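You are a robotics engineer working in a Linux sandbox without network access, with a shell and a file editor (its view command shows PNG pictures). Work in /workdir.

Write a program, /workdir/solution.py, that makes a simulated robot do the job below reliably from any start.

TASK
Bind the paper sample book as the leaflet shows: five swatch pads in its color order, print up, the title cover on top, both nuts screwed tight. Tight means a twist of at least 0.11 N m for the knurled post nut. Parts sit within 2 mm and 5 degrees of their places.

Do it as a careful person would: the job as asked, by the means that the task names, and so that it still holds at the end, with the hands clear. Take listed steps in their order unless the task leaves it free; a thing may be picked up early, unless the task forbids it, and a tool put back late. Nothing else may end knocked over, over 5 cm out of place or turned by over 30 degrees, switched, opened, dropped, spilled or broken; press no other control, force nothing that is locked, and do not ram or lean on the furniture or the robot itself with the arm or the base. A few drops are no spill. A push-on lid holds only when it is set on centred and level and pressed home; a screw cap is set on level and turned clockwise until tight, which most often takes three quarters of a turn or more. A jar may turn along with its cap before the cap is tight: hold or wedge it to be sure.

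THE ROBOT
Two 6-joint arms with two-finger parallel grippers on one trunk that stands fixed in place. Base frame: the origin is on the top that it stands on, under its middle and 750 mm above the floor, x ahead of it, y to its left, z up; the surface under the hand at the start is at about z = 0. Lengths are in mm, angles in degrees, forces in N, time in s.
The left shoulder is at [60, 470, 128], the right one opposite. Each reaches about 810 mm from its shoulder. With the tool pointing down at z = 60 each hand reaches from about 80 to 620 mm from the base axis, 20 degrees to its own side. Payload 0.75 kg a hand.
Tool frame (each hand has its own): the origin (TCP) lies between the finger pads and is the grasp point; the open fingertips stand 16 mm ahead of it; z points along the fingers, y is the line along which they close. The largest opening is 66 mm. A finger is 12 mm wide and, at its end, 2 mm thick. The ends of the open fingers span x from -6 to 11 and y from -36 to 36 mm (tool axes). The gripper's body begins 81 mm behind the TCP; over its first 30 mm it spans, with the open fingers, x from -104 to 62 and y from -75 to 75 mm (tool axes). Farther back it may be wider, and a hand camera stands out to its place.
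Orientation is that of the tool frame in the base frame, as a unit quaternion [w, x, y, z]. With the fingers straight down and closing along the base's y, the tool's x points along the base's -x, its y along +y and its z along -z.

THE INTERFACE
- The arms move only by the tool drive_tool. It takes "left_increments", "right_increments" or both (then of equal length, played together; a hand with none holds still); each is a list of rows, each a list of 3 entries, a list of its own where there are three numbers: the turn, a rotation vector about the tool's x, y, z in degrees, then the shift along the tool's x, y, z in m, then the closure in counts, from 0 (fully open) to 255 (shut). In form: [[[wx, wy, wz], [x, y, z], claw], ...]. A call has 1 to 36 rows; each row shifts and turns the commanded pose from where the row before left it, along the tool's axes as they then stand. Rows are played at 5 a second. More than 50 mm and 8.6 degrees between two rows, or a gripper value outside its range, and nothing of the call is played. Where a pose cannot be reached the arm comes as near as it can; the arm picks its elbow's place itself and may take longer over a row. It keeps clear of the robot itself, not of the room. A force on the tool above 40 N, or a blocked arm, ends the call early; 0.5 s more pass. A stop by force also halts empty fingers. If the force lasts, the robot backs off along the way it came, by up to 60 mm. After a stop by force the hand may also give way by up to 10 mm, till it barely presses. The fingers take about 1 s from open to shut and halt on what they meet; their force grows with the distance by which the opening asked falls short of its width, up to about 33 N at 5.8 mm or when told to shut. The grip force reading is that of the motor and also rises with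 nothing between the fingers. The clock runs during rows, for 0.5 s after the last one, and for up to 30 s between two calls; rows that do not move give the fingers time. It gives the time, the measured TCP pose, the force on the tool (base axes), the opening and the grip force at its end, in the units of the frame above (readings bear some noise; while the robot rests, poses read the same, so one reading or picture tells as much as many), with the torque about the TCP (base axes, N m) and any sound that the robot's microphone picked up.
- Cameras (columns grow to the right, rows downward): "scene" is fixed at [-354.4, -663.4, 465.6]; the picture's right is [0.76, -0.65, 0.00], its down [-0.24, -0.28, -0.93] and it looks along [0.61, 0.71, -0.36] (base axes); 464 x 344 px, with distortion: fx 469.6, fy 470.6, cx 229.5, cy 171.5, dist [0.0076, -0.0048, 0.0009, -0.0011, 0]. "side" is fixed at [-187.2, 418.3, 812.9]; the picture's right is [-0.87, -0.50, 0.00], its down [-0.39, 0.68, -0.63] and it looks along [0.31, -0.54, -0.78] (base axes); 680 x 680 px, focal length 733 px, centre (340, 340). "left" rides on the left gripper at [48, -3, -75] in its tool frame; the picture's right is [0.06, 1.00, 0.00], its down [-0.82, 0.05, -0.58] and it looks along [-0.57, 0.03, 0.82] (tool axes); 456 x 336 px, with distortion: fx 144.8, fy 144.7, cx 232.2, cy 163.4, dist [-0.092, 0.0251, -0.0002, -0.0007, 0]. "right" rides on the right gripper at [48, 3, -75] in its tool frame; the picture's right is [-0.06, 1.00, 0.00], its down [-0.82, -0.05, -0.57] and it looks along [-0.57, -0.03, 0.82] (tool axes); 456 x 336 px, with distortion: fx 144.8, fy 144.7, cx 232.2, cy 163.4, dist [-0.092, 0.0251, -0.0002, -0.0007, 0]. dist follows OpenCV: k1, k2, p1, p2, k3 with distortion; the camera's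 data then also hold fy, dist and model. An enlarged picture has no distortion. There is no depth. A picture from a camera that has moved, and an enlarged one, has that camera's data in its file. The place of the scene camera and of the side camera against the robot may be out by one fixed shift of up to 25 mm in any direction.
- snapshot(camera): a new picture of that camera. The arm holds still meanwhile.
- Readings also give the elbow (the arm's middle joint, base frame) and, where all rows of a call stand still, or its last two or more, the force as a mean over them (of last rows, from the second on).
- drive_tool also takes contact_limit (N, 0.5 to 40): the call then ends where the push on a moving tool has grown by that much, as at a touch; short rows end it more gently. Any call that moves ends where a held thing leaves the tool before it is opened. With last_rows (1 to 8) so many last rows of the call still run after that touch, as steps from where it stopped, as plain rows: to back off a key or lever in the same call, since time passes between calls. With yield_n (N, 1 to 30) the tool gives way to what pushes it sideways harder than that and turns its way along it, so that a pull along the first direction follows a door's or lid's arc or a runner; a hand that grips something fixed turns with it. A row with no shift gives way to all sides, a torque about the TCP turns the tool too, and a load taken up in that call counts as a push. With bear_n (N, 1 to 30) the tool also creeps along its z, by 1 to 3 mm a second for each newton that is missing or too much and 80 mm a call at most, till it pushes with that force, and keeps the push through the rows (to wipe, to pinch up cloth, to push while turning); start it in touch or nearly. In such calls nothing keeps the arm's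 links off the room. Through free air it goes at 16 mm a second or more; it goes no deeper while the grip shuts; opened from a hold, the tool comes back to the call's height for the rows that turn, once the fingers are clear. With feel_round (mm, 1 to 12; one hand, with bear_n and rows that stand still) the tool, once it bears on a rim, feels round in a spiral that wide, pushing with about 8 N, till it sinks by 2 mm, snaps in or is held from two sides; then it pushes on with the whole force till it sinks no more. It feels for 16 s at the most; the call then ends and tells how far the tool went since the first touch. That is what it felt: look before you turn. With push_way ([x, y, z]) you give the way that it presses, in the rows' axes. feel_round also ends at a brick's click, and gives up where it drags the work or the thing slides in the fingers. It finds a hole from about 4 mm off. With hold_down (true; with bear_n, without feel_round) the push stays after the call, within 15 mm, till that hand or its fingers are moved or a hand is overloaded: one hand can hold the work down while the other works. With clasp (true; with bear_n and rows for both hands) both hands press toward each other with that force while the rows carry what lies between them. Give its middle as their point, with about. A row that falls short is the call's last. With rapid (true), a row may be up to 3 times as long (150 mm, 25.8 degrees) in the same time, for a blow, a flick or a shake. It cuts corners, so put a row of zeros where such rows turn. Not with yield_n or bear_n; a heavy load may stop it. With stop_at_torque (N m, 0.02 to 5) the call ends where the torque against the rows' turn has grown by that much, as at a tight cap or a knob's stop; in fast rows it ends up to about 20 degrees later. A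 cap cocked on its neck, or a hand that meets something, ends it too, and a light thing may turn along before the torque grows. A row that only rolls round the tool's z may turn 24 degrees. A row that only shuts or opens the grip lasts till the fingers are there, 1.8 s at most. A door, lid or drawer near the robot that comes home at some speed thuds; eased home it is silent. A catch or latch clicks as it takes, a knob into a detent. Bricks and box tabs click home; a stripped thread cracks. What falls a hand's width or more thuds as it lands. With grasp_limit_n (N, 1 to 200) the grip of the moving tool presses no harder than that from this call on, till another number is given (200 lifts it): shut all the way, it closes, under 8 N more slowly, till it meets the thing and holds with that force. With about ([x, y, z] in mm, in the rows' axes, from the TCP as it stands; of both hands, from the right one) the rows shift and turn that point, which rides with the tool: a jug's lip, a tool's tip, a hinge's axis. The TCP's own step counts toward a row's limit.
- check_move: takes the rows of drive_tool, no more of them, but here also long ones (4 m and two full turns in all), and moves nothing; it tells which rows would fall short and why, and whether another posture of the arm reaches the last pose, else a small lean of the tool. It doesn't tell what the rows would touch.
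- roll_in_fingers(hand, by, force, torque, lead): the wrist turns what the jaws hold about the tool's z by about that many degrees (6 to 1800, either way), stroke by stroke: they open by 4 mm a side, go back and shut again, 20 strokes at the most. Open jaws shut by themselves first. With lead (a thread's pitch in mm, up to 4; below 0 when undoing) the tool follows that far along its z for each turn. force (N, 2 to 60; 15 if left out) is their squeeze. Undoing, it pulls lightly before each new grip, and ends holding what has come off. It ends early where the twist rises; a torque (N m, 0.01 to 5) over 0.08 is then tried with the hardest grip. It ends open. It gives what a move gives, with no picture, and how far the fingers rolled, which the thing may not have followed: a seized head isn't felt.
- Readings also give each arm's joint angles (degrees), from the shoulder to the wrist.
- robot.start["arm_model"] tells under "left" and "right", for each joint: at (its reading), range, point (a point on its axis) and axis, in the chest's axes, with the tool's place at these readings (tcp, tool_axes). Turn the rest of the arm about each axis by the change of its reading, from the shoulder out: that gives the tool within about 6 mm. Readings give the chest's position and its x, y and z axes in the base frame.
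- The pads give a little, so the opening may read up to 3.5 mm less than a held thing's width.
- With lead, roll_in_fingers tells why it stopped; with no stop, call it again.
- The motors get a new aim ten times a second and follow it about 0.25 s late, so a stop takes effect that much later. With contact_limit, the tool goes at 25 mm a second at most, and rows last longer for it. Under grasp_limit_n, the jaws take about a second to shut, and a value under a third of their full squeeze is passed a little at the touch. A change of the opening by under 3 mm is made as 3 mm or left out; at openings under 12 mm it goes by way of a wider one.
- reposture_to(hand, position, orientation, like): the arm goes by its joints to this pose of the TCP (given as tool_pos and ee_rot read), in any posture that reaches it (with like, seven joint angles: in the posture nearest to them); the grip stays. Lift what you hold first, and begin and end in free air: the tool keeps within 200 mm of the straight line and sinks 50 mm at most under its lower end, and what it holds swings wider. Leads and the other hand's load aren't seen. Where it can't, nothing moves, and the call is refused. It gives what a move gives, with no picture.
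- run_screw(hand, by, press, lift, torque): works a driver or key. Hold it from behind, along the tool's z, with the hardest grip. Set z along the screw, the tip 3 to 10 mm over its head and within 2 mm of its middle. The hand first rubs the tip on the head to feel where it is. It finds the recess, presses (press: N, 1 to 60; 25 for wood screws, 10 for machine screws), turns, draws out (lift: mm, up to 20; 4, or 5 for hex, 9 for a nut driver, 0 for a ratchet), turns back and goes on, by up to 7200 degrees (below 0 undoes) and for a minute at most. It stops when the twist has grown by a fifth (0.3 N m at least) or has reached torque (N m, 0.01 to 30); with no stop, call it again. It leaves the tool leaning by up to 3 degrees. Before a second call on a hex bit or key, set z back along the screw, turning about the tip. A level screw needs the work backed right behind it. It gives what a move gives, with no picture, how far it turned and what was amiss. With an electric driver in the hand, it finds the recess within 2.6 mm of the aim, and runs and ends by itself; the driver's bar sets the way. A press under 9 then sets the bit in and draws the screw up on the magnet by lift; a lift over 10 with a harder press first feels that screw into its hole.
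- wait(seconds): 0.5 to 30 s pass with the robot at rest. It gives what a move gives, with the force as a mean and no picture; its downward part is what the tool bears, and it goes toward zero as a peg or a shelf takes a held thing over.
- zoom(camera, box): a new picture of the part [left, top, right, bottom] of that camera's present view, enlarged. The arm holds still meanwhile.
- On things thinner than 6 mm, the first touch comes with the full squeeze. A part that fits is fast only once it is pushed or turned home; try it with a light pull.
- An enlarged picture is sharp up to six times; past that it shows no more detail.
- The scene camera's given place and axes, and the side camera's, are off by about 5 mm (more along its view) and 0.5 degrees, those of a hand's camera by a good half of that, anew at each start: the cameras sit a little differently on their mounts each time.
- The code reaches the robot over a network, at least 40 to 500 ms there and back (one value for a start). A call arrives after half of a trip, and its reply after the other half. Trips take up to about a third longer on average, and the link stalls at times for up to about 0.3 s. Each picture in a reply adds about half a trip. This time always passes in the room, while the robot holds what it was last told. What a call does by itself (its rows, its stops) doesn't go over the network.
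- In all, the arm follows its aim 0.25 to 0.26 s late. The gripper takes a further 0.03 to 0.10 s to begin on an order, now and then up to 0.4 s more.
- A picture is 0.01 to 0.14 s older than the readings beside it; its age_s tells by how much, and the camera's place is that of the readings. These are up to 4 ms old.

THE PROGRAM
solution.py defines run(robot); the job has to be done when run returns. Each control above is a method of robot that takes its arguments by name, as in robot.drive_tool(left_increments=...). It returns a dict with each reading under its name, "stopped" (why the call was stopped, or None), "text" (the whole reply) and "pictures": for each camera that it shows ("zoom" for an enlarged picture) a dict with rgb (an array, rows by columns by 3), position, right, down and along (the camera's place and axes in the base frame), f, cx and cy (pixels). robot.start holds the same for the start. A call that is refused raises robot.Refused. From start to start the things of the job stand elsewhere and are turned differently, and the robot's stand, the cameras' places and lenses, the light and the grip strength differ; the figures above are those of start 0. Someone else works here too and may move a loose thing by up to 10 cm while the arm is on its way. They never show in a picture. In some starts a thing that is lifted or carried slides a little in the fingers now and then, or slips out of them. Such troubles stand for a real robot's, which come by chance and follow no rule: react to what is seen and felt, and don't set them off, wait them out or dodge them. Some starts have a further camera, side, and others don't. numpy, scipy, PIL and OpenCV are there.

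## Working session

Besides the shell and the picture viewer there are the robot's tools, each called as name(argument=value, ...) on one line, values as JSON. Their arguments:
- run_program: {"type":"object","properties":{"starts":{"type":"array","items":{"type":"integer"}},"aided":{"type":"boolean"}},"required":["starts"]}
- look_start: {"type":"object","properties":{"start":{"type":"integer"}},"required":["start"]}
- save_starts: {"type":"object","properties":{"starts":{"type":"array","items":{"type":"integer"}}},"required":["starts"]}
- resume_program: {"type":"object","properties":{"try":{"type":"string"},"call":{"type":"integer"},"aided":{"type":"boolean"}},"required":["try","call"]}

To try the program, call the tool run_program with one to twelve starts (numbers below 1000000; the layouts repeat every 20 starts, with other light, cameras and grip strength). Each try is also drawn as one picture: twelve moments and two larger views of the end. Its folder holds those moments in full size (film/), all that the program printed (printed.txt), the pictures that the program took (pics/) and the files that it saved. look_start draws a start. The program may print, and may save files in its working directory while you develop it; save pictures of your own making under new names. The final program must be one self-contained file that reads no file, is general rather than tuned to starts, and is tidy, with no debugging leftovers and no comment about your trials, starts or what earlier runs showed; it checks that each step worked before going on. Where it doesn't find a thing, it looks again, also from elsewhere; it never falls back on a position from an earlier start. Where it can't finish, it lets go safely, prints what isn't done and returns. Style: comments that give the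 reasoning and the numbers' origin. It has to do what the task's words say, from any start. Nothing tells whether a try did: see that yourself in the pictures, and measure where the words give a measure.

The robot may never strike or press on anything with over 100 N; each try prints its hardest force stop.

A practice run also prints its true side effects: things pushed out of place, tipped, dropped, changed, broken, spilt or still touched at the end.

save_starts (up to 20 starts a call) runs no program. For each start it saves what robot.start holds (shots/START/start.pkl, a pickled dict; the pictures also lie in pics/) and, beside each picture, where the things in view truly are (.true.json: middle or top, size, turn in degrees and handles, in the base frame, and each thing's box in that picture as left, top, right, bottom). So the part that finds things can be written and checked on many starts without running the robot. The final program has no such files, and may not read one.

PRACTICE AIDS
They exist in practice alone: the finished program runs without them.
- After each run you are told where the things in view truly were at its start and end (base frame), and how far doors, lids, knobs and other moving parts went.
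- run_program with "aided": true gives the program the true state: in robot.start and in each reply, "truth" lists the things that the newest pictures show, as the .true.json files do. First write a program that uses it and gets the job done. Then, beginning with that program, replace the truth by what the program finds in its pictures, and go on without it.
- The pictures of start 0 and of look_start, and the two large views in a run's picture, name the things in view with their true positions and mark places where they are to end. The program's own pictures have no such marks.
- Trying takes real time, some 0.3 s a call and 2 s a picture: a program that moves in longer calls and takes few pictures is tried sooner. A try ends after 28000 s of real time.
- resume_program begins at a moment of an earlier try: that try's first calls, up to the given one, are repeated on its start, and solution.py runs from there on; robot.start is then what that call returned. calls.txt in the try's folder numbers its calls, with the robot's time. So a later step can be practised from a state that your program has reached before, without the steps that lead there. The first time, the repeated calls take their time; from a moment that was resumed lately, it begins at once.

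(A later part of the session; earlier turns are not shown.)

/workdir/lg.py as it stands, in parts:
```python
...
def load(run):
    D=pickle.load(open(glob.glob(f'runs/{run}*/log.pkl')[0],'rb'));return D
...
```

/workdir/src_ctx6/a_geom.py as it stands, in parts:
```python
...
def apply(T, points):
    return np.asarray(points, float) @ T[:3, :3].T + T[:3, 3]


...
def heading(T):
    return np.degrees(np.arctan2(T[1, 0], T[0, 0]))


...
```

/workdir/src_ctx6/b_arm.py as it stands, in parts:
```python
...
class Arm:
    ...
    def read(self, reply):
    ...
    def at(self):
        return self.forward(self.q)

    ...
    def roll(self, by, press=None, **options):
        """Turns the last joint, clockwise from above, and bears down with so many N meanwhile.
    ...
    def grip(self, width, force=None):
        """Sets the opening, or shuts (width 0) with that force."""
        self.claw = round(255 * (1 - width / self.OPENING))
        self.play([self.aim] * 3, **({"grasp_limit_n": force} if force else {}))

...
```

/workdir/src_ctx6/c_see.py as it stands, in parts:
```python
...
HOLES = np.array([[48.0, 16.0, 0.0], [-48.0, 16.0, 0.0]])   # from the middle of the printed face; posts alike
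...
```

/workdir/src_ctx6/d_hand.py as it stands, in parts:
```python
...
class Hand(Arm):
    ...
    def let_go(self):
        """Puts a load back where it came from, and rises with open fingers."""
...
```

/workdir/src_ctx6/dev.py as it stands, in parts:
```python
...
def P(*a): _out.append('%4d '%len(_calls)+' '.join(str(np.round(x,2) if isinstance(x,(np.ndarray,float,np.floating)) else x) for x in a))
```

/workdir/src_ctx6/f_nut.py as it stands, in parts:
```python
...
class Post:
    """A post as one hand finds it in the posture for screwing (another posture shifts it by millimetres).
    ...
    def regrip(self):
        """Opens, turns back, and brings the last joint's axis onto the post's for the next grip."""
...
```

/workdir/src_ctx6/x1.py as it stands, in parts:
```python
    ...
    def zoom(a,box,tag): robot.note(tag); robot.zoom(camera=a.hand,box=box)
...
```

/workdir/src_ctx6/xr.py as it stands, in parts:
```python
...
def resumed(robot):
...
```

run_program(starts=[201,204,208,213,215,216,206,212], aided=true)

```text
start 201: the program ran to its end; ended at 1701 s after 940 calls; force stops 0; side effects: none; picture: runs/027_start201/film.png
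truly, at the start (base frame, mm): purple swatch pad middle [372.0, 240.0, 24.0], turned -87.0 degrees; green swatch pad middle [202.0, 231.0, 24.0], turned -87.0 degrees; yellow swatch pad middle [228.0, -219.0, 24.0], turned -87.0 degrees; orange swatch pad middle [398.0, -209.0, 24.0], turned 93.0 degrees; red swatch pad middle [287.0, 236.0, 24.0], turned 93.0 degrees; title cover middle [385.0, 16.0, 21.0], turned -87.0 degrees; knurled post nut middle [138.0, 66.0, 7.0], turned 7.0 degrees; knurled post nut middle [187.0, 7.0, 19.0], turned 41.0 degrees; back cover middle [275.0, 10.0, 38.0], turned -87.0 degrees; sample book board middle [300.0, 11.0, 10.0], turned -87.0 degrees; white swatch pad middle [313.0, -214.0, 24.0], turned -87.0 degrees; leaflet middle [606.0, 36.0, 133.0], turned -79.0 degrees
truly, at the end (base frame, mm): purple swatch pad middle [276.0, 10.0, 18.0], turned -87.0 degrees; green swatch pad middle [276.0, 10.0, 26.0], turned -87.0 degrees; yellow swatch pad middle [276.0, 9.0, 34.0], turned -87.0 degrees; orange swatch pad middle [276.0, 10.0, 42.0], turned -87.0 degrees; red swatch pad middle [276.0, 10.0, 50.0], turned -87.0 degrees; title cover middle [277.0, 10.0, 56.0], turned -87.0 degrees; knurled post nut middle [290.0, 58.0, 64.0], turned -88.0 degrees; knurled post nut middle [295.0, -38.0, 64.0], turned 102.0 degrees; white swatch pad middle [313.0, -213.0, 24.0], turned -87.0 degrees; back cover middle [276.0, 10.0, 38.0], turned -87.0 degrees; sample book board middle [300.0, 11.0, 10.0], turned -87.0 degrees; leaflet middle [606.0, 36.0, 133.0], turned -79.0 degrees
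The leaflet's order, from the bottom up: purple, green, yellow, orange, red
A nut is screwed down with 0.25 N m.
A nut is screwed down with 0.17 N m.
The book is bound.

start 204: the program ran to its end; ended at 1696 s after 992 calls; force stops 0; side effects: none; picture: runs/027_start204/film.png
truly, at the start (base frame, mm): purple swatch pad middle [372.0, 240.0, 24.0], turned -87.0 degrees; green swatch pad middle [202.0, 231.0, 24.0], turned -87.0 degrees; yellow swatch pad middle [228.0, -219.0, 24.0], turned -87.0 degrees; orange swatch pad middle [398.0, -209.0, 24.0], turned 93.0 degrees; red swatch pad middle [287.0, 236.0, 24.0], turned 93.0 degrees; title cover middle [385.0, 16.0, 21.0], turned -87.0 degrees; knurled post nut middle [159.0, -105.0, 7.0], turned -148.0 degrees; knurled post nut middle [186.0, -57.0, 19.0], turned -168.0 degrees; back cover middle [275.0, 10.0, 38.0], turned -87.0 degrees; sample book board middle [300.0, 11.0, 10.0], turned -87.0 degrees; white swatch pad middle [313.0, -214.0, 24.0], turned -87.0 degrees; leaflet middle [572.0, -8.0, 133.0], turned -88.0 degrees
truly, at the end (base frame, mm): purple swatch pad middle [276.0, 9.0, 18.0], turned -88.0 degrees; green swatch pad middle [276.0, 9.0, 26.0], turned -88.0 degrees; yellow swatch pad middle [276.0, 9.0, 34.0], turned -87.0 degrees; orange swatch pad middle [276.0, 10.0, 42.0], turned -87.0 degrees; red swatch pad middle [276.0, 9.0, 50.0], turned -87.0 degrees; title cover middle [276.0, 9.0, 56.0], turned -87.0 degrees; knurled post nut middle [293.0, -38.0, 64.0], turned -65.0 degrees; knurled post nut middle [289.0, 58.0, 64.0], turned 92.0 degrees; white swatch pad middle [313.0, -213.0, 24.0], turned -87.0 degrees; back cover middle [275.0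, 9.0, 38.0], turned -87.0 degrees; sample book board middle [300.0, 11.0, 10.0], turned -87.0 degrees; leaflet middle [572.0, -8.0, 133.0], turned -88.0 degrees
The leaflet's order, from the bottom up: purple, green, yellow, orange, red
A step has to be done again: the purple pad is not on the posts
A step has to be done again: the orange pad is not on the posts
A nut is screwed down with 0.19 N m.
A nut is screwed down with 0.17 N m.
The book is bound.

start 208: the program ran to its end; ended at 1598 s after 902 calls; force stops 0; side effects: none; picture: runs/027_start208/film.png
truly, at the start (base frame, mm): purple swatch pad middle [372.0, 240.0, 24.0], turned -87.0 degrees; green swatch pad middle [202.0, 231.0, 24.0], turned -87.0 degrees; yellow swatch pad middle [228.0, -219.0, 24.0], turned -87.0 degrees; orange swatch pad middle [398.0, -209.0, 24.0], turned 93.0 degrees; red swatch pad middle [287.0, 236.0, 24.0], turned 93.0 degrees; title cover middle [385.0, 16.0, 21.0], turned -87.0 degrees; knurled post nut middle [135.0, -31.0, 7.0], turned -180.0 degrees; knurled post nut middle [110.0, -98.0, 7.0], turned -148.0 degrees; back cover middle [275.0, 10.0, 38.0], turned -87.0 degrees; sample book board middle [300.0, 11.0, 10.0], turned -87.0 degrees; white swatch pad middle [313.0, -214.0, 24.0], turned -87.0 degrees; leaflet middle [595.0, -52.0, 133.0], turned -85.0 degrees
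truly, at the end (base frame, mm): purple swatch pad middle [275.0, 9.0, 18.0], turned -87.0 degrees; green swatch pad middle [275.0, 9.0, 26.0], turned -87.0 degrees; yellow swatch pad middle [275.0, 9.0, 34.0], turned -87.0 degrees; orange swatch pad middle [275.0, 9.0, 42.0], turned -87.0 degrees; red swatch pad middle [275.0, 9.0, 50.0], turned -87.0 degrees; title cover middle [275.0, 9.0, 56.0], turned -87.0 degrees; knurled post nut middle [288.0, 58.0, 64.0], turned 89.0 degrees; knurled post nut middle [293.0, -38.0, 64.0], turned -50.0 degrees; white swatch pad middle [313.0, -213.0, 24.0], turned -87.0 degrees; back cover middle [274.0, 9.0, 38.0], turned -87.0 degrees; sample book board middle [300.0, 11.0, 10.0], turned -87.0 degrees; leaflet middle [595.0, -52.0, 133.0], turned -85.0 degrees
The leaflet's order, from the bottom up: purple, green, yellow, orange, red
A nut is screwed down with 0.13 N m.
A nut is screwed down with 0.16 N m.
The book is bound.

start 213: the program ran to its end; ended at 1746 s after 938 calls; force stops 0; side effects: none; picture: runs/027_start213/film.png
truly, at the start (base frame, mm): purple swatch pad middle [372.0, 190.0, 24.0], turned -87.0 degrees; green swatch pad middle [202.0, 181.0, 24.0], turned -87.0 degrees; yellow swatch pad middle [228.0, -269.0, 24.0], turned -87.0 degrees; orange swatch pad middle [398.0, -259.0, 24.0], turned 93.0 degrees; red swatch pad middle [287.0, 186.0, 24.0], turned 93.0 degrees; title cover middle [385.0, -34.0, 21.0], turned -87.0 degrees; knurled post nut middle [178.0, -42.0, 19.0], turned -49.0 degrees; knurled post nut middle [110.0, -163.0, 7.0], turned 77.0 degrees; back cover middle [275.0, -40.0, 38.0], turned -87.0 degrees; sample book board middle [300.0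, -39.0, 10.0], turned -87.0 degrees; white swatch pad middle [313.0, -264.0, 24.0], turned -87.0 degrees; leaflet middle [577.0, -6.0, 133.0], turned -89.0 degrees
truly, at the end (base frame, mm): purple swatch pad middle [277.0, -41.0, 18.0], turned -87.0 degrees; green swatch pad middle [277.0, -41.0, 26.0], turned -87.0 degrees; yellow swatch pad middle [277.0, -40.0, 34.0], turned -87.0 degrees; orange swatch pad middle [277.0, -40.0, 42.0], turned -87.0 degrees; red swatch pad middle [277.0, -40.0, 50.0], turned -87.0 degrees; title cover middle [277.0, -41.0, 56.0], turned -87.0 degrees; knurled post nut middle [290.0, 8.0, 64.0], turned -148.0 degrees; knurled post nut middle [295.0, -88.0, 64.0], turned 156.0 degrees; white swatch pad middle [314.0, -263.0, 24.0], turned -87.0 degrees; back cover middle [277.0, -41.0, 38.0], turned -87.0 degrees; sample book board middle [301.0, -39.0, 10.0], turned -87.0 degrees; leaflet middle [577.0, -6.0, 133.0], turned -89.0 degrees; tied bouquet middle [563.0, 622.0, 221.0], turned -90.0 degrees
The leaflet's order, from the bottom up: purple, green, yellow, orange, red
A nut is screwed down with 0.17 N m.
A nut is screwed down with 0.20 N m.
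The book is bound.

start 215: the program ran to its end; ended at 1665 s after 934 calls; force stops 0; side effects: none; picture: runs/027_start215/film.png
truly, at the start (base frame, mm): purple swatch pad middle [322.0, 190.0, 24.0], turned -87.0 degrees; green swatch pad middle [152.0, 181.0, 24.0], turned -87.0 degrees; yellow swatch pad middle [178.0, -269.0, 24.0], turned -87.0 degrees; orange swatch pad middle [348.0, -259.0, 24.0], turned 93.0 degrees; red swatch pad middle [237.0, 186.0, 24.0], turned 93.0 degrees; title cover middle [335.0, -34.0, 21.0], turned -87.0 degrees; knurled post nut middle [108.0, -162.0, 7.0], turned 45.0 degrees; knurled post nut middle [89.0, -40.0, 7.0], turned -19.0 degrees; white swatch pad middle [263.0, -264.0, 24.0], turned -87.0 degrees; sample book board middle [250.0, -39.0, 10.0], turned -87.0 degrees; back cover middle [225.0, -40.0, 38.0], turned -87.0 degrees; leaflet middle [553.0, -56.0, 133.0], turned -96.0 degrees
truly, at the end (base frame, mm): purple swatch pad middle [225.0, -41.0, 18.0], turned -87.0 degrees; green swatch pad middle [225.0, -41.0, 26.0], turned -87.0 degrees; yellow swatch pad middle [225.0, -41.0, 34.0], turned -87.0 degrees; orange swatch pad middle [225.0, -41.0, 42.0], turned -87.0 degrees; red swatch pad middle [225.0, -41.0, 50.0], turned -87.0 degrees; title cover middle [225.0, -41.0, 56.0], turned -87.0 degrees; knurled post nut middle [239.0, 8.0, 64.0], turned 138.0 degrees; knurled post nut middle [243.0, -88.0, 64.0], turned 65.0 degrees; white swatch pad middle [263.0, -263.0, 24.0], turned -87.0 degrees; back cover middle [225.0, -41.0, 38.0], turned -87.0 degrees; sample book board middle [250.0, -39.0, 10.0], turned -87.0 degrees; leaflet middle [553.0, -56.0, 133.0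], turned -96.0 degrees; tied bouquet middle [513.0, 622.0, 221.0], turned -90.0 degrees
The leaflet's order, from the bottom up: purple, green, yellow, orange, red
A step has to be done again: the title cover is not where it was seen
A nut is screwed down with 0.16 N m.
A nut is screwed down with 0.22 N m.
The book is bound.

start 216: the program ran to its end; ended at 2150 s after 1164 calls; force stops 0; side effects: none; picture: runs/027_start216/film.png
truly, at the start (base frame, mm): purple swatch pad middle [322.0, 190.0, 24.0], turned -87.0 degrees; green swatch pad middle [152.0, 181.0, 24.0], turned -87.0 degrees; yellow swatch pad middle [178.0, -269.0, 24.0], turned -87.0 degrees; orange swatch pad middle [348.0, -259.0, 24.0], turned 93.0 degrees; red swatch pad middle [237.0, 186.0, 24.0], turned 93.0 degrees; title cover middle [335.0, -34.0, 21.0], turned -87.0 degrees; knurled post nut middle [86.0, -61.0, 7.0], turned -136.0 degrees; knurled post nut middle [112.0, -157.0, 9.0], turned 100.0 degrees; leaflet middle [532.0, 89.0, 133.0], turned -87.0 degrees; white swatch pad middle [263.0, -264.0, 24.0], turned -87.0 degrees; sample book board middle [250.0, -39.0, 10.0], turned -87.0 degrees; back cover middle [225.0, -40.0, 38.0], turned -87.0 degrees; tied bouquet middle [513.0, 622.0, 221.0], turned -90.0 degrees
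truly, at the end (base frame, mm): purple swatch pad middle [227.0, -41.0, 18.0], turned -88.0 degrees; green swatch pad middle [226.0, -41.0, 26.0], turned -88.0 degrees; yellow swatch pad middle [227.0, -41.0, 34.0], turned -87.0 degrees; orange swatch pad middle [226.0, -41.0, 42.0], turned -88.0 degrees; red swatch pad middle [226.0, -41.0, 50.0], turned -87.0 degrees; title cover middle [226.0, -41.0, 56.0], turned -87.0 degrees; knurled post nut middle [240.0, 7.0, 64.0], turned 138.0 degrees; knurled post nut middle [245.0, -88.0, 64.0], turned 73.0 degrees; white swatch pad middle [264.0, -265.0, 24.0], turned -87.0 degrees; back cover middle [226.0, -41.0, 38.0], turned -87.0 degrees; sample book board middle [251.0, -40.0, 10.0], turned -87.0 degrees; leaflet middle [532.0, 89.0, 133.0], turned -87.0 degrees; tied bouquet middle [513.0, 622.0, 221.0], turned -90.0 degrees; glass jar middle [497.0, 615.0, 79.0], turned -90.0 degrees
The leaflet's order, from the bottom up: purple, green, yellow, orange, red
A step has to be done again: the title cover is not on the posts
A nut is screwed down with 0.17 N m.
A step has to be done again: the nut has moved
A nut is screwed down with 0.16 N m.
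The book is bound.

start 206: the program ran to its end; ended at 1942 s after 1021 calls; force stops 0; side effects: none; picture: runs/027_start206/film.png
truly, at the start (base frame, mm): purple swatch pad middle [322.0, 190.0, 24.0], turned -87.0 degrees; green swatch pad middle [152.0, 181.0, 24.0], turned -87.0 degrees; yellow swatch pad middle [178.0, -269.0, 24.0], turned -87.0 degrees; orange swatch pad middle [348.0, -259.0, 24.0], turned 93.0 degrees; red swatch pad middle [237.0, 186.0, 24.0], turned 93.0 degrees; title cover middle [335.0, -34.0, 21.0], turned -87.0 degrees; knurled post nut middle [109.0, -140.0, 9.0], turned -102.0 degrees; knurled post nut middle [103.0, -80.0, 7.0], turned -18.0 degrees; leaflet middle [538.0, 66.0, 133.0], turned -86.0 degrees; back cover middle [225.0, -40.0, 38.0], turned -87.0 degrees; sample book board middle [250.0, -39.0, 10.0], turned -87.0 degrees; white swatch pad middle [263.0, -264.0, 24.0], turned -87.0 degrees
truly, at the end (base frame, mm): purple swatch pad middle [225.0, -41.0, 18.0], turned -87.0 degrees; green swatch pad middle [225.0, -41.0, 26.0], turned -87.0 degrees; yellow swatch pad middle [225.0, -40.0, 34.0], turned -87.0 degrees; orange swatch pad middle [225.0, -40.0, 42.0], turned -87.0 degrees; red swatch pad middle [225.0, -40.0, 50.0], turned -88.0 degrees; title cover middle [225.0, -40.0, 56.0], turned -87.0 degrees; knurled post nut middle [243.0, -87.0, 64.0], turned -115.0 degrees; knurled post nut middle [239.0, 8.0, 64.0], turned -105.0 degrees; white swatch pad middle [263.0, -263.0, 24.0], turned -87.0 degrees; back cover middle [225.0, -40.0, 38.0], turned -87.0 degrees; sample book board middle [250.0, -39.0, 10.0], turned -87.0 degrees; leaflet middle [538.0, 66.0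, 133.0], turned -86.0 degrees; tied bouquet middle [513.0, 622.0, 221.0], turned -90.0 degrees; glass jar middle [497.0, 615.0, 79.0], turned -90.0 degrees
The leaflet's order, from the bottom up: purple, green, yellow, orange, red
A step has to be done again: the left arm was stopped: stopped in row 7 (left hand): the held thing left the tool; the commanded pose is now the measured one
A nut is screwed down with 0.12 N m.
A nut is screwed down with 0.16 N m.
The book is bound.

start 212: the program ran to its end; ended at 1798 s after 965 calls; force stops 0; side effects: none; picture: runs/027_start212/film.png
truly, at the start (base frame, mm): purple swatch pad middle [372.0, 240.0, 24.0], turned -87.0 degrees; green swatch pad middle [202.0, 231.0, 24.0], turned -87.0 degrees; yellow swatch pad middle [228.0, -219.0, 24.0], turned -87.0 degrees; orange swatch pad middle [398.0, -209.0, 24.0], turned 93.0 degrees; red swatch pad middle [287.0, 236.0, 24.0], turned 93.0 degrees; title cover middle [385.0, 16.0, 21.0], turned -87.0 degrees; knurled post nut middle [171.0, 22.0, 19.0], turned -84.0 degrees; knurled post nut middle [155.0, -41.0, 9.0], turned 92.0 degrees; back cover middle [275.0, 10.0, 38.0], turned -87.0 degrees; sample book board middle [300.0, 11.0, 10.0], turned -87.0 degrees; white swatch pad middle [313.0, -214.0, 24.0], turned -87.0 degrees; leaflet middle [577.0, 38.0, 133.0], turned -83.0 degrees; tied bouquet middle [563.0, 672.0, 221.0], turned -90.0 degrees; glass jar middle [547.0, 665.0, 79.0], turned -90.0 degrees
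truly, at the end (base frame, mm): purple swatch pad middle [276.0, 8.0, 18.0], turned -87.0 degrees; green swatch pad middle [275.0, 8.0, 26.0], turned -87.0 degrees; yellow swatch pad middle [275.0, 8.0, 34.0], turned -87.0 degrees; orange swatch pad middle [275.0, 8.0, 42.0], turned -87.0 degrees; red swatch pad middle [275.0, 8.0, 50.0], turned -87.0 degrees; title cover middle [275.0, 9.0, 56.0], turned -87.0 degrees; knurled post nut middle [289.0, 57.0, 64.0], turned 164.0 degrees; knurled post nut middle [294.0, -39.0, 64.0], turned 69.0 degrees; white swatch pad middle [313.0, -214.0, 24.0], turned -87.0 degrees; back cover middle [275.0, 8.0, 38.0], turned -87.0 degrees; sample book board middle [301.0, 10.0, 10.0], turned -87.0 degrees; leaflet middle [577.0, 38.0, 133.0], turned -83.0 degrees
The leaflet's order, from the bottom up: purple, green, yellow, orange, red
A nut is screwed down with 0.22 N m.
A nut is screwed down with 0.20 N m.
The book is bound.
```

```bash
cd /workdir && for s in 204 215 216; do echo == $s; grep -n -B7 -A4 TROUBLE runs/027_start$s/trace.txt | cut -d- -f2- | cut -c1-150 | grep -v -E "hover|touch"; done
```

```text
== 204
  75     held 1.0 [-0.01 -0.02 -0.15 -0.24  0.36 -0.06] 49.1
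  76     step 42.48 [ 1.38 -1.46 42.28 -0.69 -0.31  0.09] [-0.8  0.6 13.3]
  79     held 1.0 [ 0.02  0.   -0.11  0.01  0.38 -0.01] 49.1
  80     step 42.37 [ 1.29 -1.49 42.17 -0.87 -0.39  0.13] [-0.3  1.  11. ]
  83     held 0.99 [-0.01 -0.02 -0.15 -0.24  0.53  0.04] 49.1
  88   seat 0.98 [ 1.57  0.18 42.43  1.57  0.2  41.75] [-0.19 -8.83  0.02]
  92   part [-0.34  0.04 -2.9  -0.19 -9.31 -0.08] True True 9.32
31:  92 TROUBLE the purple pad is not on the posts
  96   sighted [268.31  27.09  65.2 ] -89.02
 100   part [  8.4  -18.71  -0.97  -0.05  -9.43   0.25] True True 9.43
 104   part [ 0.51 -0.83  0.89  0.29 -0.34  0.11] True True 9.77
 108   seize 0.92 [-0.56  0.11 -0.22 -0.22  0.21 -0.11]
-
 407     held 0.97 [ 0.    0.04 -0.03  0.21  0.26 -0.  ] 49.1
 408     step 18.49 [ 0.78  1.33 18.19  0.65 -0.35 -0.01] [-3.1 -4.9 13.2]
 411     held 0.98 [ 0.02  0.01 -0.16  0.23  0.27  0.04] 49.1
 412     step 18.33 [ 0.86  1.33 18.23  0.72 -0.42  0.12] [-2.8 -3.7 12.5]
 415     held 0.98 [ 0.03 -0.   -0.17  0.13  0.3   0.02] 49.1
 420   seat 0.93 [ 0.15  0.54 15.1   0.15  0.71 15.78] [ 0.55 -4.01 -0.12]
 424   part [ -0.7    0.52  -3.37   0.76 -11.62  -0.01] True True 11.65
158: 424 TROUBLE the orange pad is not on the posts
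 432   sighted [270.62  23.    65.2 ] -88.81
 436   part [  1.51  -6.3    1.85   0.64 -11.77   0.83] True True 11.79
 440   seize 1.0 [-0.3   0.4   0.96 -0.09 -0.95 -0.19]
 442     in [  0.54   0.73 -16.39] [0.9 2.4 2.9]
== 215
 414   seat 0.84 [ 0.11 -0.78  0.46  0.11 -0.96  0.1 ] [-0.24  0.48  0.11]
 414   top 0.84
 416     tip 0.74 [-1  1]
 418     tip 0.79 [-3  9]
 418   book [ 0.74 -0.06 -0.56  0.    0.    0.03] [3.96 0.09]
 418 title cover 543.3
 418   sighted [206.82 -49.61  23.  ] 93.75
140: 425 TROUBLE the title cover is not where it was seen
 430   sighted [326.88 -42.37  65.2 ] -86.07
 434   part [  7.52 -22.89  10.46  65.94   4.61 166.8 ] True True 43.23
 438   part [   0.21   25.73  -40.8   -71.36   -2.55 -164.62] True True 3.91
 443   part [-2.08  1.4  -2.27 -1.17 -3.73  0.12] True True 0.0
== 216
 535     step 2.38 [ 1.75  0.86  2.28  0.53 -0.37 -0.17] [-0.8 -2.4 19.4]
 538     held 0.95 [ 0.02  0.01 -0.08  0.18  0.22  0.02] 52.9
 539     step 2.35 [ 1.82  0.66  2.25  0.65 -0.39 -0.19] [-2.  -6.3 13.8]
 542     held 0.92 [-0.01 -0.01 -0.08  0.08  0.37  0.03] 52.9
 547   seat 0.9 [-1.01  1.47  2.32 -1.01  1.47  2.6 ] [ 0.49 -3.77 -0.01]
 551   part [ -0.07   0.56  -6.17  -7.06  -0.8  179.83] True True 4.53
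 555   part [-3.32  2.41  0.46  1.09  1.09  0.16] True True 3.76
185: 555 TROUBLE the title cover is not on the posts
 559   sighted [219.07 -37.19  65.2 ] 95.29
 563   part [-1.66  7.01 -8.45 -0.   -0.   -0.77] True True 0.0
 567   seize 0.91 [ 0.38  0.96  0.04 -0.62 -1.09 -0.11]
 569     in [  0.06   0.45 -16.19] [0.8 0.6 3.3]
-
 959   spot [ 102.47 -148.66   13.  ] 1
 961     nutfit 0.99
 961     bore 0.0 1.01
 961   nut [ 105.72 -147.9     5.29] [-0.98 -0.18  0.05] right
 973     nutfit None
 973   near None
319: 973 TROUBLE the nut has moved
 979   top 0.78
 981     track 0.11
 983     tip 0.62 [ 4 26]
 992   spot [  38.01 -130.34   13.  ] 1
```

```bash
cd /workdir && for s in 201 204 206 208 212 213 215 216; do echo == $s; grep -E "twists" runs/027_start$s/trace.txt | cut -c1-120; done
```

```text
== 201
 735   twists [0.05, 0.03, 0.04, 0.04, 0.04, 0.05] 0.04 33.5
 761   twists [0.0, 0.05, 0.03, 0.03, 0.07, 0.0, 0.04] 0.04 15.8
 820   twists [0.04, 0.04, 0.02, 0.03, 0.04, 0.03, 0.03] 0.03 17.1
 860   twists [0.06, 0.07, 0.08, 0.09, 0.1, 0.14, 0.08] 0.11 16.4
 894   twists [0.03, -0.03, 0.04, 0.21, 0.32, 0.34] 0.29 16.1
1105   twists [0.07, 0.02, 0.01, 0.06, 0.02, 0.07] 0.05 33.8
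1127   twists [0.16, 0.08, 0.06, 0.07, 0.14, 0.22, 0.26] 0.21 16.7
== 204
 924   twists [-0.02, 0.0, 0.01, -0.01, 0.01, 0.04] 0.01 33.7
 933   twists [0.29, 0.31] 0.2 16.0
1140   twists [0.08, 0.03, 0.0, 0.01, 0.03, 0.05] 0.04 33.8
1160   twists [0.04, 0.04, 0.04, 0.05, 0.03, 0.05, 0.04] 0.04 16.0
1215   twists [0.14, 0.14, 0.14, 0.19, 0.18, 0.25] 0.21 16.6
== 206
 697   twists [0.03, 0.06, 0.03, 0.04, 0.01, 0.06] 0.04 33.8
 710   twists [0.05, 0.04, 0.04, 0.01, 0.04, -0.03] 0.04 16.6
 746   twists [0.02, 0.02, 0.0, 0.01, 0.0, 0.05, 0.02] 0.02 15.8
 805   twists [0.05, 0.04, 0.05, 0.02, -0.02, 0.03, 0.06] 0.05 15.8
 840   twists [0.2, 0.15, 0.13, 0.13, 0.08] 0.16 17.2
1214   twists [-0.02, 0.01, 0.0, 0.06, 0.02, 0.06] 0.05 33.8
1233   twists [0.1, 0.14, 0.16, 0.21, 0.18] 0.18 17.0
== 208
 680   twists [0.02, 0.06, -0.01, 0.04, -0.02, 0.03] 0.03 33.8
 701   twists [0.12, 0.11, 0.12, 0.11, 0.1, 0.09, 0.12] 0.12 16.9
 715   twists [0.11, 0.06, 0.06, 0.14, 0.1, 0.11, 0.13] 0.12 16.9
 736   twists [0.05, 0.07, 0.05, 0.08, 0.05, 0.08, 0.04] 0.07 16.1
 776   twists [0.16, 0.15, 0.14, 0.11, 0.15, 0.11, 0.12] 0.15 16.8
1034   twists [-0.01, 0.03, 0.0, 0.04, 0.02, 0.0] 0.02 33.8
1057   twists [0.12, 0.08, 0.07, 0.17, 0.19, 0.12, 0.11] 0.16 16.9
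1079   twists [0.13, 0.05, 0.07, 0.04, 0.09, 0.2, 0.24] 0.18 16.1
== 212
 825   twists [0.0, -0.05, 0.03, -0.01, 0.0, 0.04] 0.01 33.6
 845   twists [0.22, 0.2, 0.24] 0.22 16.8
1095   twists [0.02, 0.03, 0.07, -0.01, 0.01, 0.01] 0.04 33.9
1109   twists [0.05, 0.0, 0.07, 0.06, 0.02, 0.04, 0.03] 0.05 17.1
1140   twists [0.03, -0.09] 0.01 16.1
1166   twists [0.25, 0.22, 0.19] 0.22 16.8
== 213
 802   twists [0.0, 0.02, 0.04, 0.01, 0.02, 0.02] 0.02 33.6
 817   twists [0.25, 0.3] 0.18 16.5
1105   twists [0.01, 0.02, 0.04, -0.02, 0.0, -0.01] 0.02 33.9
1115   twists [0.21, 0.17, 0.25] 0.21 16.2
== 215
 709   twists [0.05, 0.02, 0.06, 0.01, 0.02, 0.01] 0.04 33.8
 731   twists [0.07, 0.05, 0.06, 0.04, 0.08, 0.04, 0.07] 0.06 15.9
 830   twists [0.16, 0.19, 0.18, 0.14, 0.15, 0.17, 0.2] 0.18 16.8
 848   twists [0.13, 0.19, 0.18, 0.18] 0.18 16.8
1118   twists [0.0, -0.01, -0.01, 0.02, -0.02, 0.01] 0.0 33.8
1128   twists [0.13, 0.21, 0.3] 0.21 16.8
== 216
 877   twists [0.0, -0.01, 0.02, 0.0, -0.01, 0.0] 0.0 33.5
 897   twists [0.14, 0.14, 0.13, 0.12, 0.12, 0.14, 0.19] 0.15 16.8
 928   twists [0.09, 0.12, 0.09, 0.16, 0.15, 0.14, 0.21] 0.17 16.8
1330   twists [0.03, 0.05, 0.0, 0.06, 0.04, 0.06] 0.05 33.7
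1352   twists [0.23, 0.11, 0.08, 0.09, 0.07, 0.15, 0.12] 0.14 16.0
1375   twists [0.13, 0.03, 0.04, 0.1, 0.14, 0.1, 0.09] 0.11 16.9
1406   twists [0.15, 0.23, 0.23] 0.2 16.9
```

```bash
cd /workdir && cat lg.py | head -20; cat > t30.py <<'E'
from lg import *
import sys
from scipy.spatial.transform import Rotation as R
run,a,b=sys.argv[1],int(sys.argv[2]),int(sys.argv[3])
D=load(run);line=''
for i,(n,k,r) in enumerate(D['calls']):
    if not a<=i<=b: continue
    if n=='zoom':
        t=[t for t in r['truth'] if 'nut' in t['name'] and t['centre'][2]>55]
        print(line);line='%d nuts %s: '%(i,[(x['yaw']) for x in t])
    if n=='drive_tool':
        h='left' if 'left_increments' in k else 'right'
        if r[h+'_gripper_width']<19:
            w,x,y,z=r[h+'_ee_rot'];M=R.from_quat([x,y,z,w]).as_matrix()
            line+=' (%.0f %.1f %.2f)'%(np.degrees(np.arctan2(M[1,0],M[0,0])),r[h+'_gripper_width'],r[h+'_moment'][2]);F=r[h+'_grip_force']
print(line,F)
E
python3 t30.py 027_start208 640 790; python3 t30.py 027_start206 740 850;  python3 t30.py 027_start215 780 860; python3 t30.py 027_start216 1300 1410
```

```text
import pickle,glob,numpy as np,cv2
def load(run):
    D=pickle.load(open(glob.glob(f'runs/{run}*/log.pkl')[0],'rb'));return D
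def pics(D):
    out=[];tag=None
    for i,(n,k,r) in enumerate(D['calls']):
        if n=='note': tag=k[0]
        elif isinstance(r,dict) and r.get('pictures'):
            for c,p in r['pictures'].items(): out.append(dict(i=i,tag=tag,hand=k.get('camera'),pic=p,reply=r))
    return out
def sheet(ims,out,n=4,labels=None,scale=1):
    ims=[cv2.resize(i,None,fx=scale,fy=scale,interpolation=cv2.INTER_AREA if scale<1 else cv2.INTER_CUBIC) if scale!=1 else i for i in ims]
    H=max(i.shape[0] for i in ims);W=max(i.shape[1] for i in ims)
    M=np.zeros((H*((len(ims)+n-1)//n),W*min(n,len(ims)),3),np.uint8)
    for k,i in enumerate(ims):
        y,x=H*(k//n),W*(k%n);M[y:y+i.shape[0],x:x+i.shape[1]]=i
        if labels: cv2.putText(M,str(labels[k]),(x+3,y+12),0,.42,(255,0,255),1,cv2.LINE_AA)
    cv2.imwrite(out,M[...,::-1],[cv2.IMWRITE_JPEG_QUALITY,92])
 (-42 16.9 -0.03) (138 16.9 0.07) (138 16.8 -0.01)
651 nuts [23.0]:  (-43 16.8 0.03) (-108 16.8 -0.14) (-107 16.8 -0.13)
665 nuts [-42.0]: 
685 nuts [-42.0]:  (-42 17.2 0.03) (-46 17.2 0.12) (-50 17.2 0.11) (-53 17.1 0.12) (-57 16.9 0.11) (-61 16.8 0.10) (-65 16.8 0.09) (-69 16.9 0.12) (-69 16.9 -0.04)
706 nuts [-42.0]:  (-42 17.2 0.02) (-45 17.2 0.11) (-49 17.2 0.06) (-53 17.1 0.06) (-57 16.9 0.14) (-61 16.8 0.10) (-65 16.8 0.11) (-69 16.9 0.13) (-70 16.9 0.04)
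720 nuts [-42.0]:  (-43 17.1 0.03) (-46 17.1 0.05) (-50 16.9 0.07) (-54 16.8 0.05) (-58 16.5 0.08) (-62 16.2 0.05) (-66 16.1 0.08) (-70 16.1 0.04) (-70 15.9 0.03)
741 nuts [-50.0]:  (-43 17.1 0.01) (-44 17.2 -0.11) (-44 17.2 0.00)
758 nuts [-50.0]:  (-43 17.1 0.00) (-46 17.2 0.16) (-50 17.1 0.15) (-54 17.1 0.14) (-58 17.1 0.11) (-62 17.1 0.15) (-66 16.9 0.11) (-70 16.8 0.12) (-70 16.8 -0.07)
780 nuts [-51.0]: 
787 nuts [-51.0]: 
789 nuts [-51.0]:  21.4
 (129 16.0 0.02) (125 15.8 0.00) (121 15.8 0.01) (117 15.8 0.00) (113 15.8 0.05) (109 15.8 0.02) (109 15.8 0.01)
751 nuts [-94.0]:  (136 16.8 -0.02) (-43 16.7 0.03) (-43 16.7 -0.04)
759 nuts [85.0]:  (136 16.6 0.01) (-44 15.8 0.05) (-44 15.8 0.02)
773 nuts [-109.0]:  (137 16.7 0.02) (-43 15.8 0.01) (-44 15.8 0.00)
781 nuts [70.0]:  (136 16.7 -0.03) (-20 16.8 -0.13) (-20 16.8 -0.08)
789 nuts [-84.0]:  (136 16.9 0.05) (133 16.8 0.05) (129 16.7 0.04) (125 16.7 0.05) (121 16.4 0.02) (116 16.1 -0.02) (113 16.0 0.03) (109 15.8 0.06) (109 15.8 0.06)
810 nuts [-94.0]:  (136 17.0 -0.01) (98 16.7 -0.15) (98 16.7 -0.06)
825 nuts [-103.0]:  (137 16.8 0.03) (134 16.9 0.20) (130 16.9 0.15) (126 17.0 0.13) (121 17.2 0.13) (118 17.2 0.08) (117 17.2 0.04)
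844 nuts [-105.0]:  27.3
 (-42 16.8 -0.01) (138 16.8 0.07) (138 16.8 -0.02)
797 nuts [-143.0]:  (-43 16.8 0.01) (-116 16.8 -0.16) (-116 16.8 -0.08)
812 nuts [143.0]:  (-42 17.0 -0.02) (-45 17.0 0.16) (-48 17.0 0.19) (-52 16.8 0.18) (-57 16.8 0.14) (-60 16.6 0.15) (-64 16.8 0.17) (-68 16.8 0.20) (-68 16.8 -0.04)
835 nuts [138.0]:  (-42 17.0 0.01) (-45 17.0 0.13) (-49 17.0 0.19) (-53 16.8 0.18) (-58 16.8 0.18) (-58 16.3 -0.09)
852 nuts [138.0]: 
858 nuts [138.0]: 
860 nuts [138.0]:  31.2

1300 nuts [138.0, 26.0]:  (-39 16.6 -0.01) (141 16.6 0.04) (141 16.6 -0.02)
1308 nuts [138.0, -154.0]:  (-39 16.6 -0.01) (-126 16.6 -0.18) (-125 16.6 -0.10)
1316 nuts [139.0, 119.0]: 
1335 nuts [139.0, 119.0]:  (-40 16.1 0.06) (-43 16.1 0.23) (-47 16.1 0.11) (-51 16.0 0.08) (-55 16.0 0.09) (-59 16.0 0.07) (-63 16.0 0.15) (-67 16.0 0.12) (-67 16.0 -0.01)
1357 nuts [138.0, 92.0]:  (-40 16.9 0.02) (-43 16.9 0.13) (-47 16.9 0.03) (-51 16.9 0.04) (-55 16.9 0.10) (-59 16.9 0.14) (-63 16.9 0.10) (-67 16.9 0.09) (-67 16.9 0.00)
1380 nuts [138.0, 72.0]:  (-39 15.9 0.05) (-41 15.9 -0.07) (-40 15.9 -0.02)
1394 nuts [138.0, 74.0]:  (-39 16.6 0.05) (-42 16.8 0.15) (-46 16.9 0.23) (-50 16.9 0.23) (-50 16.9 0.02)
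1410 nuts [138.0, 73.0]:  27.1
```

```bash
cd /workdir && python3 mkres.py 027_start208 651 6 && grep -E "^ *[0-9]+ post" runs/027_start208/trace.txt; cat > src/x12.py <<'E'
def run(robot):
    job,parts=resumed(robot);hand=job.hand
    hand.let_go()
    hole=HOLES[0]
    post=Post(job.book,hand,hole)
    def state(tag):
        M=[hand.reply[hand.hand+'_moment'][2]]+[robot.wait(seconds=0.5)[hand.hand+'_moment'][2] for _ in range(3)]
        r=robot.zoom(camera=hand.hand,box=[190,130,266,186])
        t=[t['yaw'] for t in r['truth'] if 'nut' in t['name'] and t['centre'][2]>55]+[t['yaw'] for t in r['truth'] if 'title' in t['name']]
        P(tag,heading(hand.at),t,hand.width,np.array(M),hand.force)
    post.regrip();hand.grip(0,200);state('grip')
    hand.roll(32,2);state('pre')
    for k in range(34):
        hand.roll(4,2);state('step')
    hand.grip(34);state('open')
    hand.roll(-2);hand.grip(0,200);state('grip')
    for k in range(14):
        hand.roll(-3);state('back')
    hand.let_go()
E
./mk.sh src/e_book.py src/f_nut.py src/g_job.py src/xr.py src/x12.py
```

```text
call 519 {'left': array([274.43,   4.84,  16.64]), 'right': array([273.05,  12.09,  16.29])}
 424 post [48. 16.  0.] 537.6
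 783 post [-48.  16.   0.] 1091.7
```

resume_program(try="027_start208", call=519, aided=true)

```text
start 208: the program ran to its end; ended at 1206 s after 283 calls; force stops 0; side effects: none; picture: runs/028_start208/film.png
truly, at the start (base frame, mm): purple swatch pad middle [372.0, 240.0, 24.0], turned -87.0 degrees; green swatch pad middle [202.0, 231.0, 24.0], turned -87.0 degrees; yellow swatch pad middle [228.0, -219.0, 24.0], turned -87.0 degrees; orange swatch pad middle [398.0, -209.0, 24.0], turned 93.0 degrees; red swatch pad middle [287.0, 236.0, 24.0], turned 93.0 degrees; title cover middle [385.0, 16.0, 21.0], turned -87.0 degrees; knurled post nut middle [135.0, -31.0, 7.0], turned -180.0 degrees; knurled post nut middle [110.0, -98.0, 7.0], turned -148.0 degrees; back cover middle [275.0, 10.0, 38.0], turned -87.0 degrees; sample book board middle [300.0, 11.0, 10.0], turned -87.0 degrees; white swatch pad middle [313.0, -214.0, 24.0], turned -87.0 degrees; leaflet middle [595.0, -52.0, 133.0], turned -85.0 degrees
truly, at the end (base frame, mm): purple swatch pad middle [275.0, 9.0, 18.0], turned -87.0 degrees; green swatch pad middle [275.0, 10.0, 26.0], turned -86.0 degrees; yellow swatch pad middle [275.0, 9.0, 34.0], turned -87.0 degrees; orange swatch pad middle [275.0, 9.0, 42.0], turned -87.0 degrees; red swatch pad middle [275.0, 9.0, 50.0], turned -87.0 degrees; title cover middle [275.0, 9.0, 56.0], turned -86.0 degrees; knurled post nut middle [135.0, -31.0, 7.0], turned -180.0 degrees; knurled post nut middle [293.0, -38.0, 64.0], turned -14.0 degrees; back cover middle [275.0, 9.0, 38.0], turned -87.0 degrees; sample book board middle [300.0, 11.0, 10.0], turned -87.0 degrees; white swatch pad middle [313.0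, -213.0, 24.0], turned -87.0 degrees; leaflet middle [595.0, -52.0, 133.0], turned -85.0 degrees
```

```bash
cd /workdir && grep -E "grip|pre|step|open|back" runs/028_start208/trace.txt | cut -c6-110 | tr -s ' '
```

```text
grip -42.19 [22.0, -87.0] 16.8 [ 0.05 -0.04 0.04 0. ] [2.9 6.2 1. ]
pre -73.25 [-9.0, -87.0] 16.8 [0.1 0.08 0.05 0.06] [-3.7 -6.4 5. ]
step -77.33 [-13.0, -87.0] 16.8 [0.09 0.05 0.04 0.11] [-3.3 -5.6 3.2]
step -81.49 [-17.0, -87.0] 16.8 [0.08 0.05 0.05 0.08] [-3.6 -6. 5.2]
step -85.14 [-21.0, -87.0] 16.8 [0.13 0.06 0.05 0.07] [-3.7 -5.1 5.5]
step -89.11 [-25.0, -87.0] 16.8 [0.13 0.08 0.1 0.09] [-3.7 -5.3 2.7]
step -93.25 [-29.0, -87.0] 16.8 [0.12 0.08 0.07 0.07] [-3. -4.8 4.3]
step -97.22 [-33.0, -87.0] 16.8 [0.11 0.1 0.1 0.07] [-2. -2.6 6.2]
step -101.37 [-36.0, -87.0] 16.8 [0.09 0.09 0.06 0.07] [-0.3 -0.1 5. ]
step -105.2 [-39.0, -87.0] 16.8 [0.16 0.13 0.12 0.11] [-0.9 -1. 4.3]
step -109.46 [-42.0, -87.0] 16.8 [0.13 0.11 0.05 0.07] [-1. -0.2 4.5]
step -112.68 [-43.0, -87.0] 16.7 [0.15 0.11 0.1 0.15] [-0.4 1.6 8.2]
step -116.9 [-45.0, -87.0] 16.8 [0.17 0.12 0.14 0.09] [-3. -3.2 3.3]
step -120.76 [-45.0, -87.0] 16.9 [0.18 0.15 0.1 0.08] [-2.2 -2.9 3.7]
step -124.96 [-46.0, -87.0] 17.1 [0.12 0.14 0.12 0.12] [1. 1.8 3.5]
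step -128.81 [-46.0, -87.0] 17.1 [0.17 0.14 0.11 0.1 ] [1. 1.3 3.8]
step -133.07 [-46.0, -87.0] 17.2 [0.1 0.09 0.09 0.08] [ 2.4 6.8 12.1]
step -137.18 [-46.0, -87.0] 17.1 [0.14 0.13 0.12 0.08] [0.4 3. 7.3]
step -141.46 [-46.0, -87.0] 17.1 [0.16 0.11 0.07 0.04] [-4.6 -5.4 3. ]
step -145.09 [-47.0, -87.0] 17.1 [0.09 0.07 0.09 0.1 ] [1.3 2.7 4.1]
step -149.29 [-47.0, -87.0] 17.1 [0.1 0.07 0.06 0.03] [0.3 2.6 5.1]
step -153.18 [-47.0, -87.0] 16.9 [0.11 0.13 0.11 0.11] [-0.5 0.6 3.3]
step -157.18 [-47.0, -87.0] 16.8 [0.1 0.11 0.12 0.14] [0.8 2.7 4.7]
step -161.36 [-47.0, -87.0] 16.8 [0.13 0.09 0.12 0.09] [-3.9 -6.7 2.9]
step -165.19 [-47.0, -87.0] 16.9 [0.11 0.13 0.11 0.1 ] [1.3 0. 5.5]
step -169.0 [-48.0, -87.0] 17.1 [0.15 0.11 0.16 0.15] [3.3 4.3 7.5]
step -172.8 [-50.0, -87.0] 17.1 [0.21 0.17 0.11 0.1 ] [1. 1.5 3.6]
step -176.93 [-50.0, -87.0] 17.1 [0.14 0.14 0.12 0.1 ] [2.8 3.1 7. ]
step 179.06 [-50.0, -87.0] 17.2 [0.09 0.13 0.12 0.08] [0.8 0.9 4.2]
step 174.59 [-51.0, -87.0] 17.3 [0.1 0.12 0.11 0.07] [-1.9 -3.6 2.4]
step 170.69 [-51.0, -87.0] 17.3 [0.15 0.11 0.11 0.06] [2.7 3.1 7.4]
step 167.0 [-51.0, -87.0] 17.2 [0.14 0.06 0.07 0.04] [0.3 1.1 3.7]
step 162.73 [-51.0, -87.0] 17.1 [0.1 0.11 0.03 0.03] [0.9 0.9 3.8]
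step 158.43 [-51.0, -87.0] 17.1 [0.1 0.06 0.06 0.04] [-2.2 -4.1 3.4]
step 154.93 [-51.0, -87.0] 16.9 [0.12 0.1 0.09 0.05] [-2.1 -5.4 2.8]
step 150.93 [-51.0, -87.0] 16.8 [0.15 0.13 0.12 0.15] [-2.8 -7.5 3.3]
open 150.42 [-51.0, -87.0] 33.8 [-0.01 -0.01 -0.04 0.02] [1.1 2.6 0.5]
grip 151.62 [-51.0, -87.0] 16.8 [ 0. -0.02 0.02 -0.02] [-1.1 -3.8 0.3]
back 154.09 [-50.0, -86.0] 16.9 [-0.11 -0.05 -0.05 -0.01] [-3.2 -5.7 -0.8]
back 157.01 [-49.0, -86.0] 16.9 [-0.15 -0.13 -0.08 -0.04] [-2.4 -4.5 -0.6]
back 160.27 [-46.0, -86.0] 16.9 [-0.16 -0.1 -0.13 -0.05] [-1.9 -4.7 0.2]
back 162.95 [-44.0, -86.0] 16.9 [-0.13 -0.1 -0.06 -0.09] [-0.9 -2.6 1.1]
back 166.19 [-41.0, -86.0] 16.9 [-0.18 -0.06 -0.05 -0.08] [-0.8 -3.1 1.7]
back 169.08 [-38.0, -86.0] 16.9 [-0.1 -0.04 -0.06 0. ] [-4.3 -8.4 0.1]
back 172.18 [-35.0, -86.0] 16.9 [-0.13 -0.06 0. 0.01] [-1.4 -3.1 2.5]
back 175.39 [-32.0, -86.0] 16.9 [-0.07 -0.1 -0.04 -0.02] [ 0.2 -0.7 3.1]
back 178.26 [-29.0, -86.0] 16.9 [-0.07 -0.04 -0.04 -0.02] [-2.9 -4.5 2.5]
back -178.42 [-26.0, -86.0] 16.9 [-0.08 -0.02 -0.03 -0.06] [-3.2 -4.2 0.6]
back -175.9 [-23.0, -86.0] 16.9 [-0.14 -0.06 -0.06 -0.06] [ 0.4 -0.3 3.7]
back -172.46 [-20.0, -86.0] 16.9 [-0.05 -0.05 -0.02 -0.04] [-1.8 -4.2 1.5]
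back -169.7 [-17.0, -86.0] 16.9 [-0.07 -0.05 -0.04 -0.01] [-3.5 -6.6 -0.3]
back -166.81 [-14.0, -86.0] 16.9 [-0.07 -0.11 -0.06 -0.04] [-2.4 -2.5 1. ]
```

```bash
cd /workdir && for s in 201 204 206 208 212 213 215 216; do echo $s $(grep -E " roll " runs/027_start$s/trace.txt | awk '{print $7}' | sed -n '2p;$p'); done; cat > src/x12.py <<'E'
def run(robot):
    job,parts=resumed(robot);hand=job.hand
    hand.let_go()
    hole=min(HOLES,key=lambda h:np.linalg.norm((apply(job.book.sighting,h)-hand.at[:3,3])[:2]))
    post=Post(job.book,hand,hole)
    def state(tag):
        M=hand.reply[hand.hand+'_moment'][2];snd=[l for l in hand.reply['text'].split('\n') if 'sound' in l or 'hear' in l]
        r=robot.zoom(camera=hand.hand,box=[190,130,266,186])
        t=[t['yaw'] for t in r['truth'] if 'nut' in t['name'] and t['centre'][2]>55]+[t['yaw'] for t in r['truth'] if 'title' in t['name']]
        P('S',tag,heading(hand.at),t,hand.width,M,hand.force,snd)
    def fast(by,step):
        rows=[[[0,0,step],[0.0022*(1-np.cos(np.radians(step))),-0.0022*np.sin(np.radians(step)),0],255]]*int(by/step)
        hand.read(robot.drive_tool(**{hand.hand+'_increments':rows}));hand.aim[5]+=step*len(rows)*np.sign(hand.axes[5]@hand.tool[:3,2])
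    for k in range(2):
        post.regrip();hand.grip(0,200);state('grip')
        for j in range(11): hand.roll(15.9,2);state('slow')
    for k in range(2):
        post.regrip();hand.grip(0,200);hand.roll(1,2);state('grip')
        for j in range(4): fast(46,23);state('fast')
    hand.grip(34);state('open')
    hand.roll(-2);hand.grip(0,200);state('grip')
    for k in range(14):
        hand.roll(-4);state('back')
    hand.let_go()
E
./mk.sh src/e_book.py src/f_nut.py src/g_job.py src/xr.py src/x12.py
```

```text
201 32.4 33.1
204 33.2 33.0
206 27.1 27.1
208 20.8 21.3
212 33.0 33.0
213 33.0 33.0
215 30.8 31.2
216 27.6 27.0
```

resume_program(try="027_start208", call=519, aided=true)

```text
start 208: the program ran to its end; ended at 1097 s after 158 calls; force stops 0; side effects: none; picture: runs/029_start208/film.png
truly, at the start (base frame, mm): purple swatch pad middle [372.0, 240.0, 24.0], turned -87.0 degrees; green swatch pad middle [202.0, 231.0, 24.0], turned -87.0 degrees; yellow swatch pad middle [228.0, -219.0, 24.0], turned -87.0 degrees; orange swatch pad middle [398.0, -209.0, 24.0], turned 93.0 degrees; red swatch pad middle [287.0, 236.0, 24.0], turned 93.0 degrees; title cover middle [385.0, 16.0, 21.0], turned -87.0 degrees; knurled post nut middle [135.0, -31.0, 7.0], turned -180.0 degrees; knurled post nut middle [110.0, -98.0, 7.0], turned -148.0 degrees; back cover middle [275.0, 10.0, 38.0], turned -87.0 degrees; sample book board middle [300.0, 11.0, 10.0], turned -87.0 degrees; white swatch pad middle [313.0, -214.0, 24.0], turned -87.0 degrees; leaflet middle [595.0, -52.0, 133.0], turned -85.0 degrees
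truly, at the end (base frame, mm): purple swatch pad middle [274.0, 11.0, 18.0], turned -87.0 degrees; green swatch pad middle [274.0, 11.0, 26.0], turned -87.0 degrees; yellow swatch pad middle [275.0, 11.0, 34.0], turned -87.0 degrees; orange swatch pad middle [275.0, 11.0, 42.0], turned -87.0 degrees; red swatch pad middle [274.0, 11.0, 50.0], turned -87.0 degrees; title cover middle [275.0, 11.0, 56.0], turned -87.0 degrees; knurled post nut middle [135.0, -31.0, 7.0], turned -180.0 degrees; knurled post nut middle [293.0, -36.0, 64.0], turned -81.0 degrees; back cover middle [274.0, 11.0, 38.0], turned -87.0 degrees; sample book board middle [300.0, 11.0, 10.0], turned -87.0 degrees; white swatch pad middle [313.0, -213.0, 24.0], turned -87.0 degrees; leaflet middle [595.0, -52.0, 133.0], turned -85.0 degrees
```

```bash
cd /workdir && grep -E " S " runs/029_start208/trace.txt | cut -c8-110 | tr -s ' ' | awk '{printf "%s %s %s %s|", substr($1,1,1),$3,$5,$6} END{print ""}'; grep -E " S " runs/029_start208/trace.txt | grep -v "\[\]$" | head -3
```

```text
g [20.0, 17.1 -0.01|s [5.0, 16.9 0.1|s [-10.0, 16.9 0.06|s [-25.0, 16.9 0.07|s [-39.0, 16.8 0.13|s [-49.0, 16.8 0.17|s [-49.0, 17.3 0.16|s [-49.0, 17.2 0.08|s [-50.0, 17.1 0.11|s [-52.0, 17.3 0.11|s [-52.0, 16.6 0.11|s [-56.0, 16.2 0.28|g [-57.0, 16.9 0.01|s [-58.0, 17.3 0.14|s [-58.0, 17.1 0.08|s [-59.0, 17.1 0.14|s [-63.0, 17.3 0.11|s [-63.0, 17.1 0.01|s [-64.0, 16.8 0.15|s [-78.0, 16.3 0.29|s [-79.0, 17.1 0.11|s [-92.0, 17.1 0.11|s [-108.0, 17.1 0.12|s [-123.0, 17.1 0.1|g [-124.0, 17.1 0.1|f [-124.0, 17.4 0.12|f [-124.0, 17.4 0.1|f [-124.0, 17.2 0.02|f [-150.0, 16.4 0.13|g [-128.0, 17.1 0.05|f [-128.0, 17.5 0.1|f [-128.0, 17.5 0.13|f [-128.0, 17.2 0.1|f [-128.0, 17.1 0.09|o [-128.0, 33.9 -0.04|g [-129.0, 17.1 -0.03|b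 [-128.0, 17.1 -0.2|b [-125.0, 17.1 -0.05|b [-121.0, 17.1 -0.1|b [-117.0, 17.1 -0.13|b [-113.0, 17.1 -0.07|b [-109.0, 17.1 -0.08|b [-105.0, 17.1 -0.11|b [-101.0, 17.1 -0.07|b [-99.0, 17.1 -0.17|b [-97.0, 17.1 -0.1|b [-93.0, 17.1 -0.05|b [-89.0, 17.1 -0.04|b [-85.0, 17.1 -0.07|b [-81.0, 17.1 -0.06|
```

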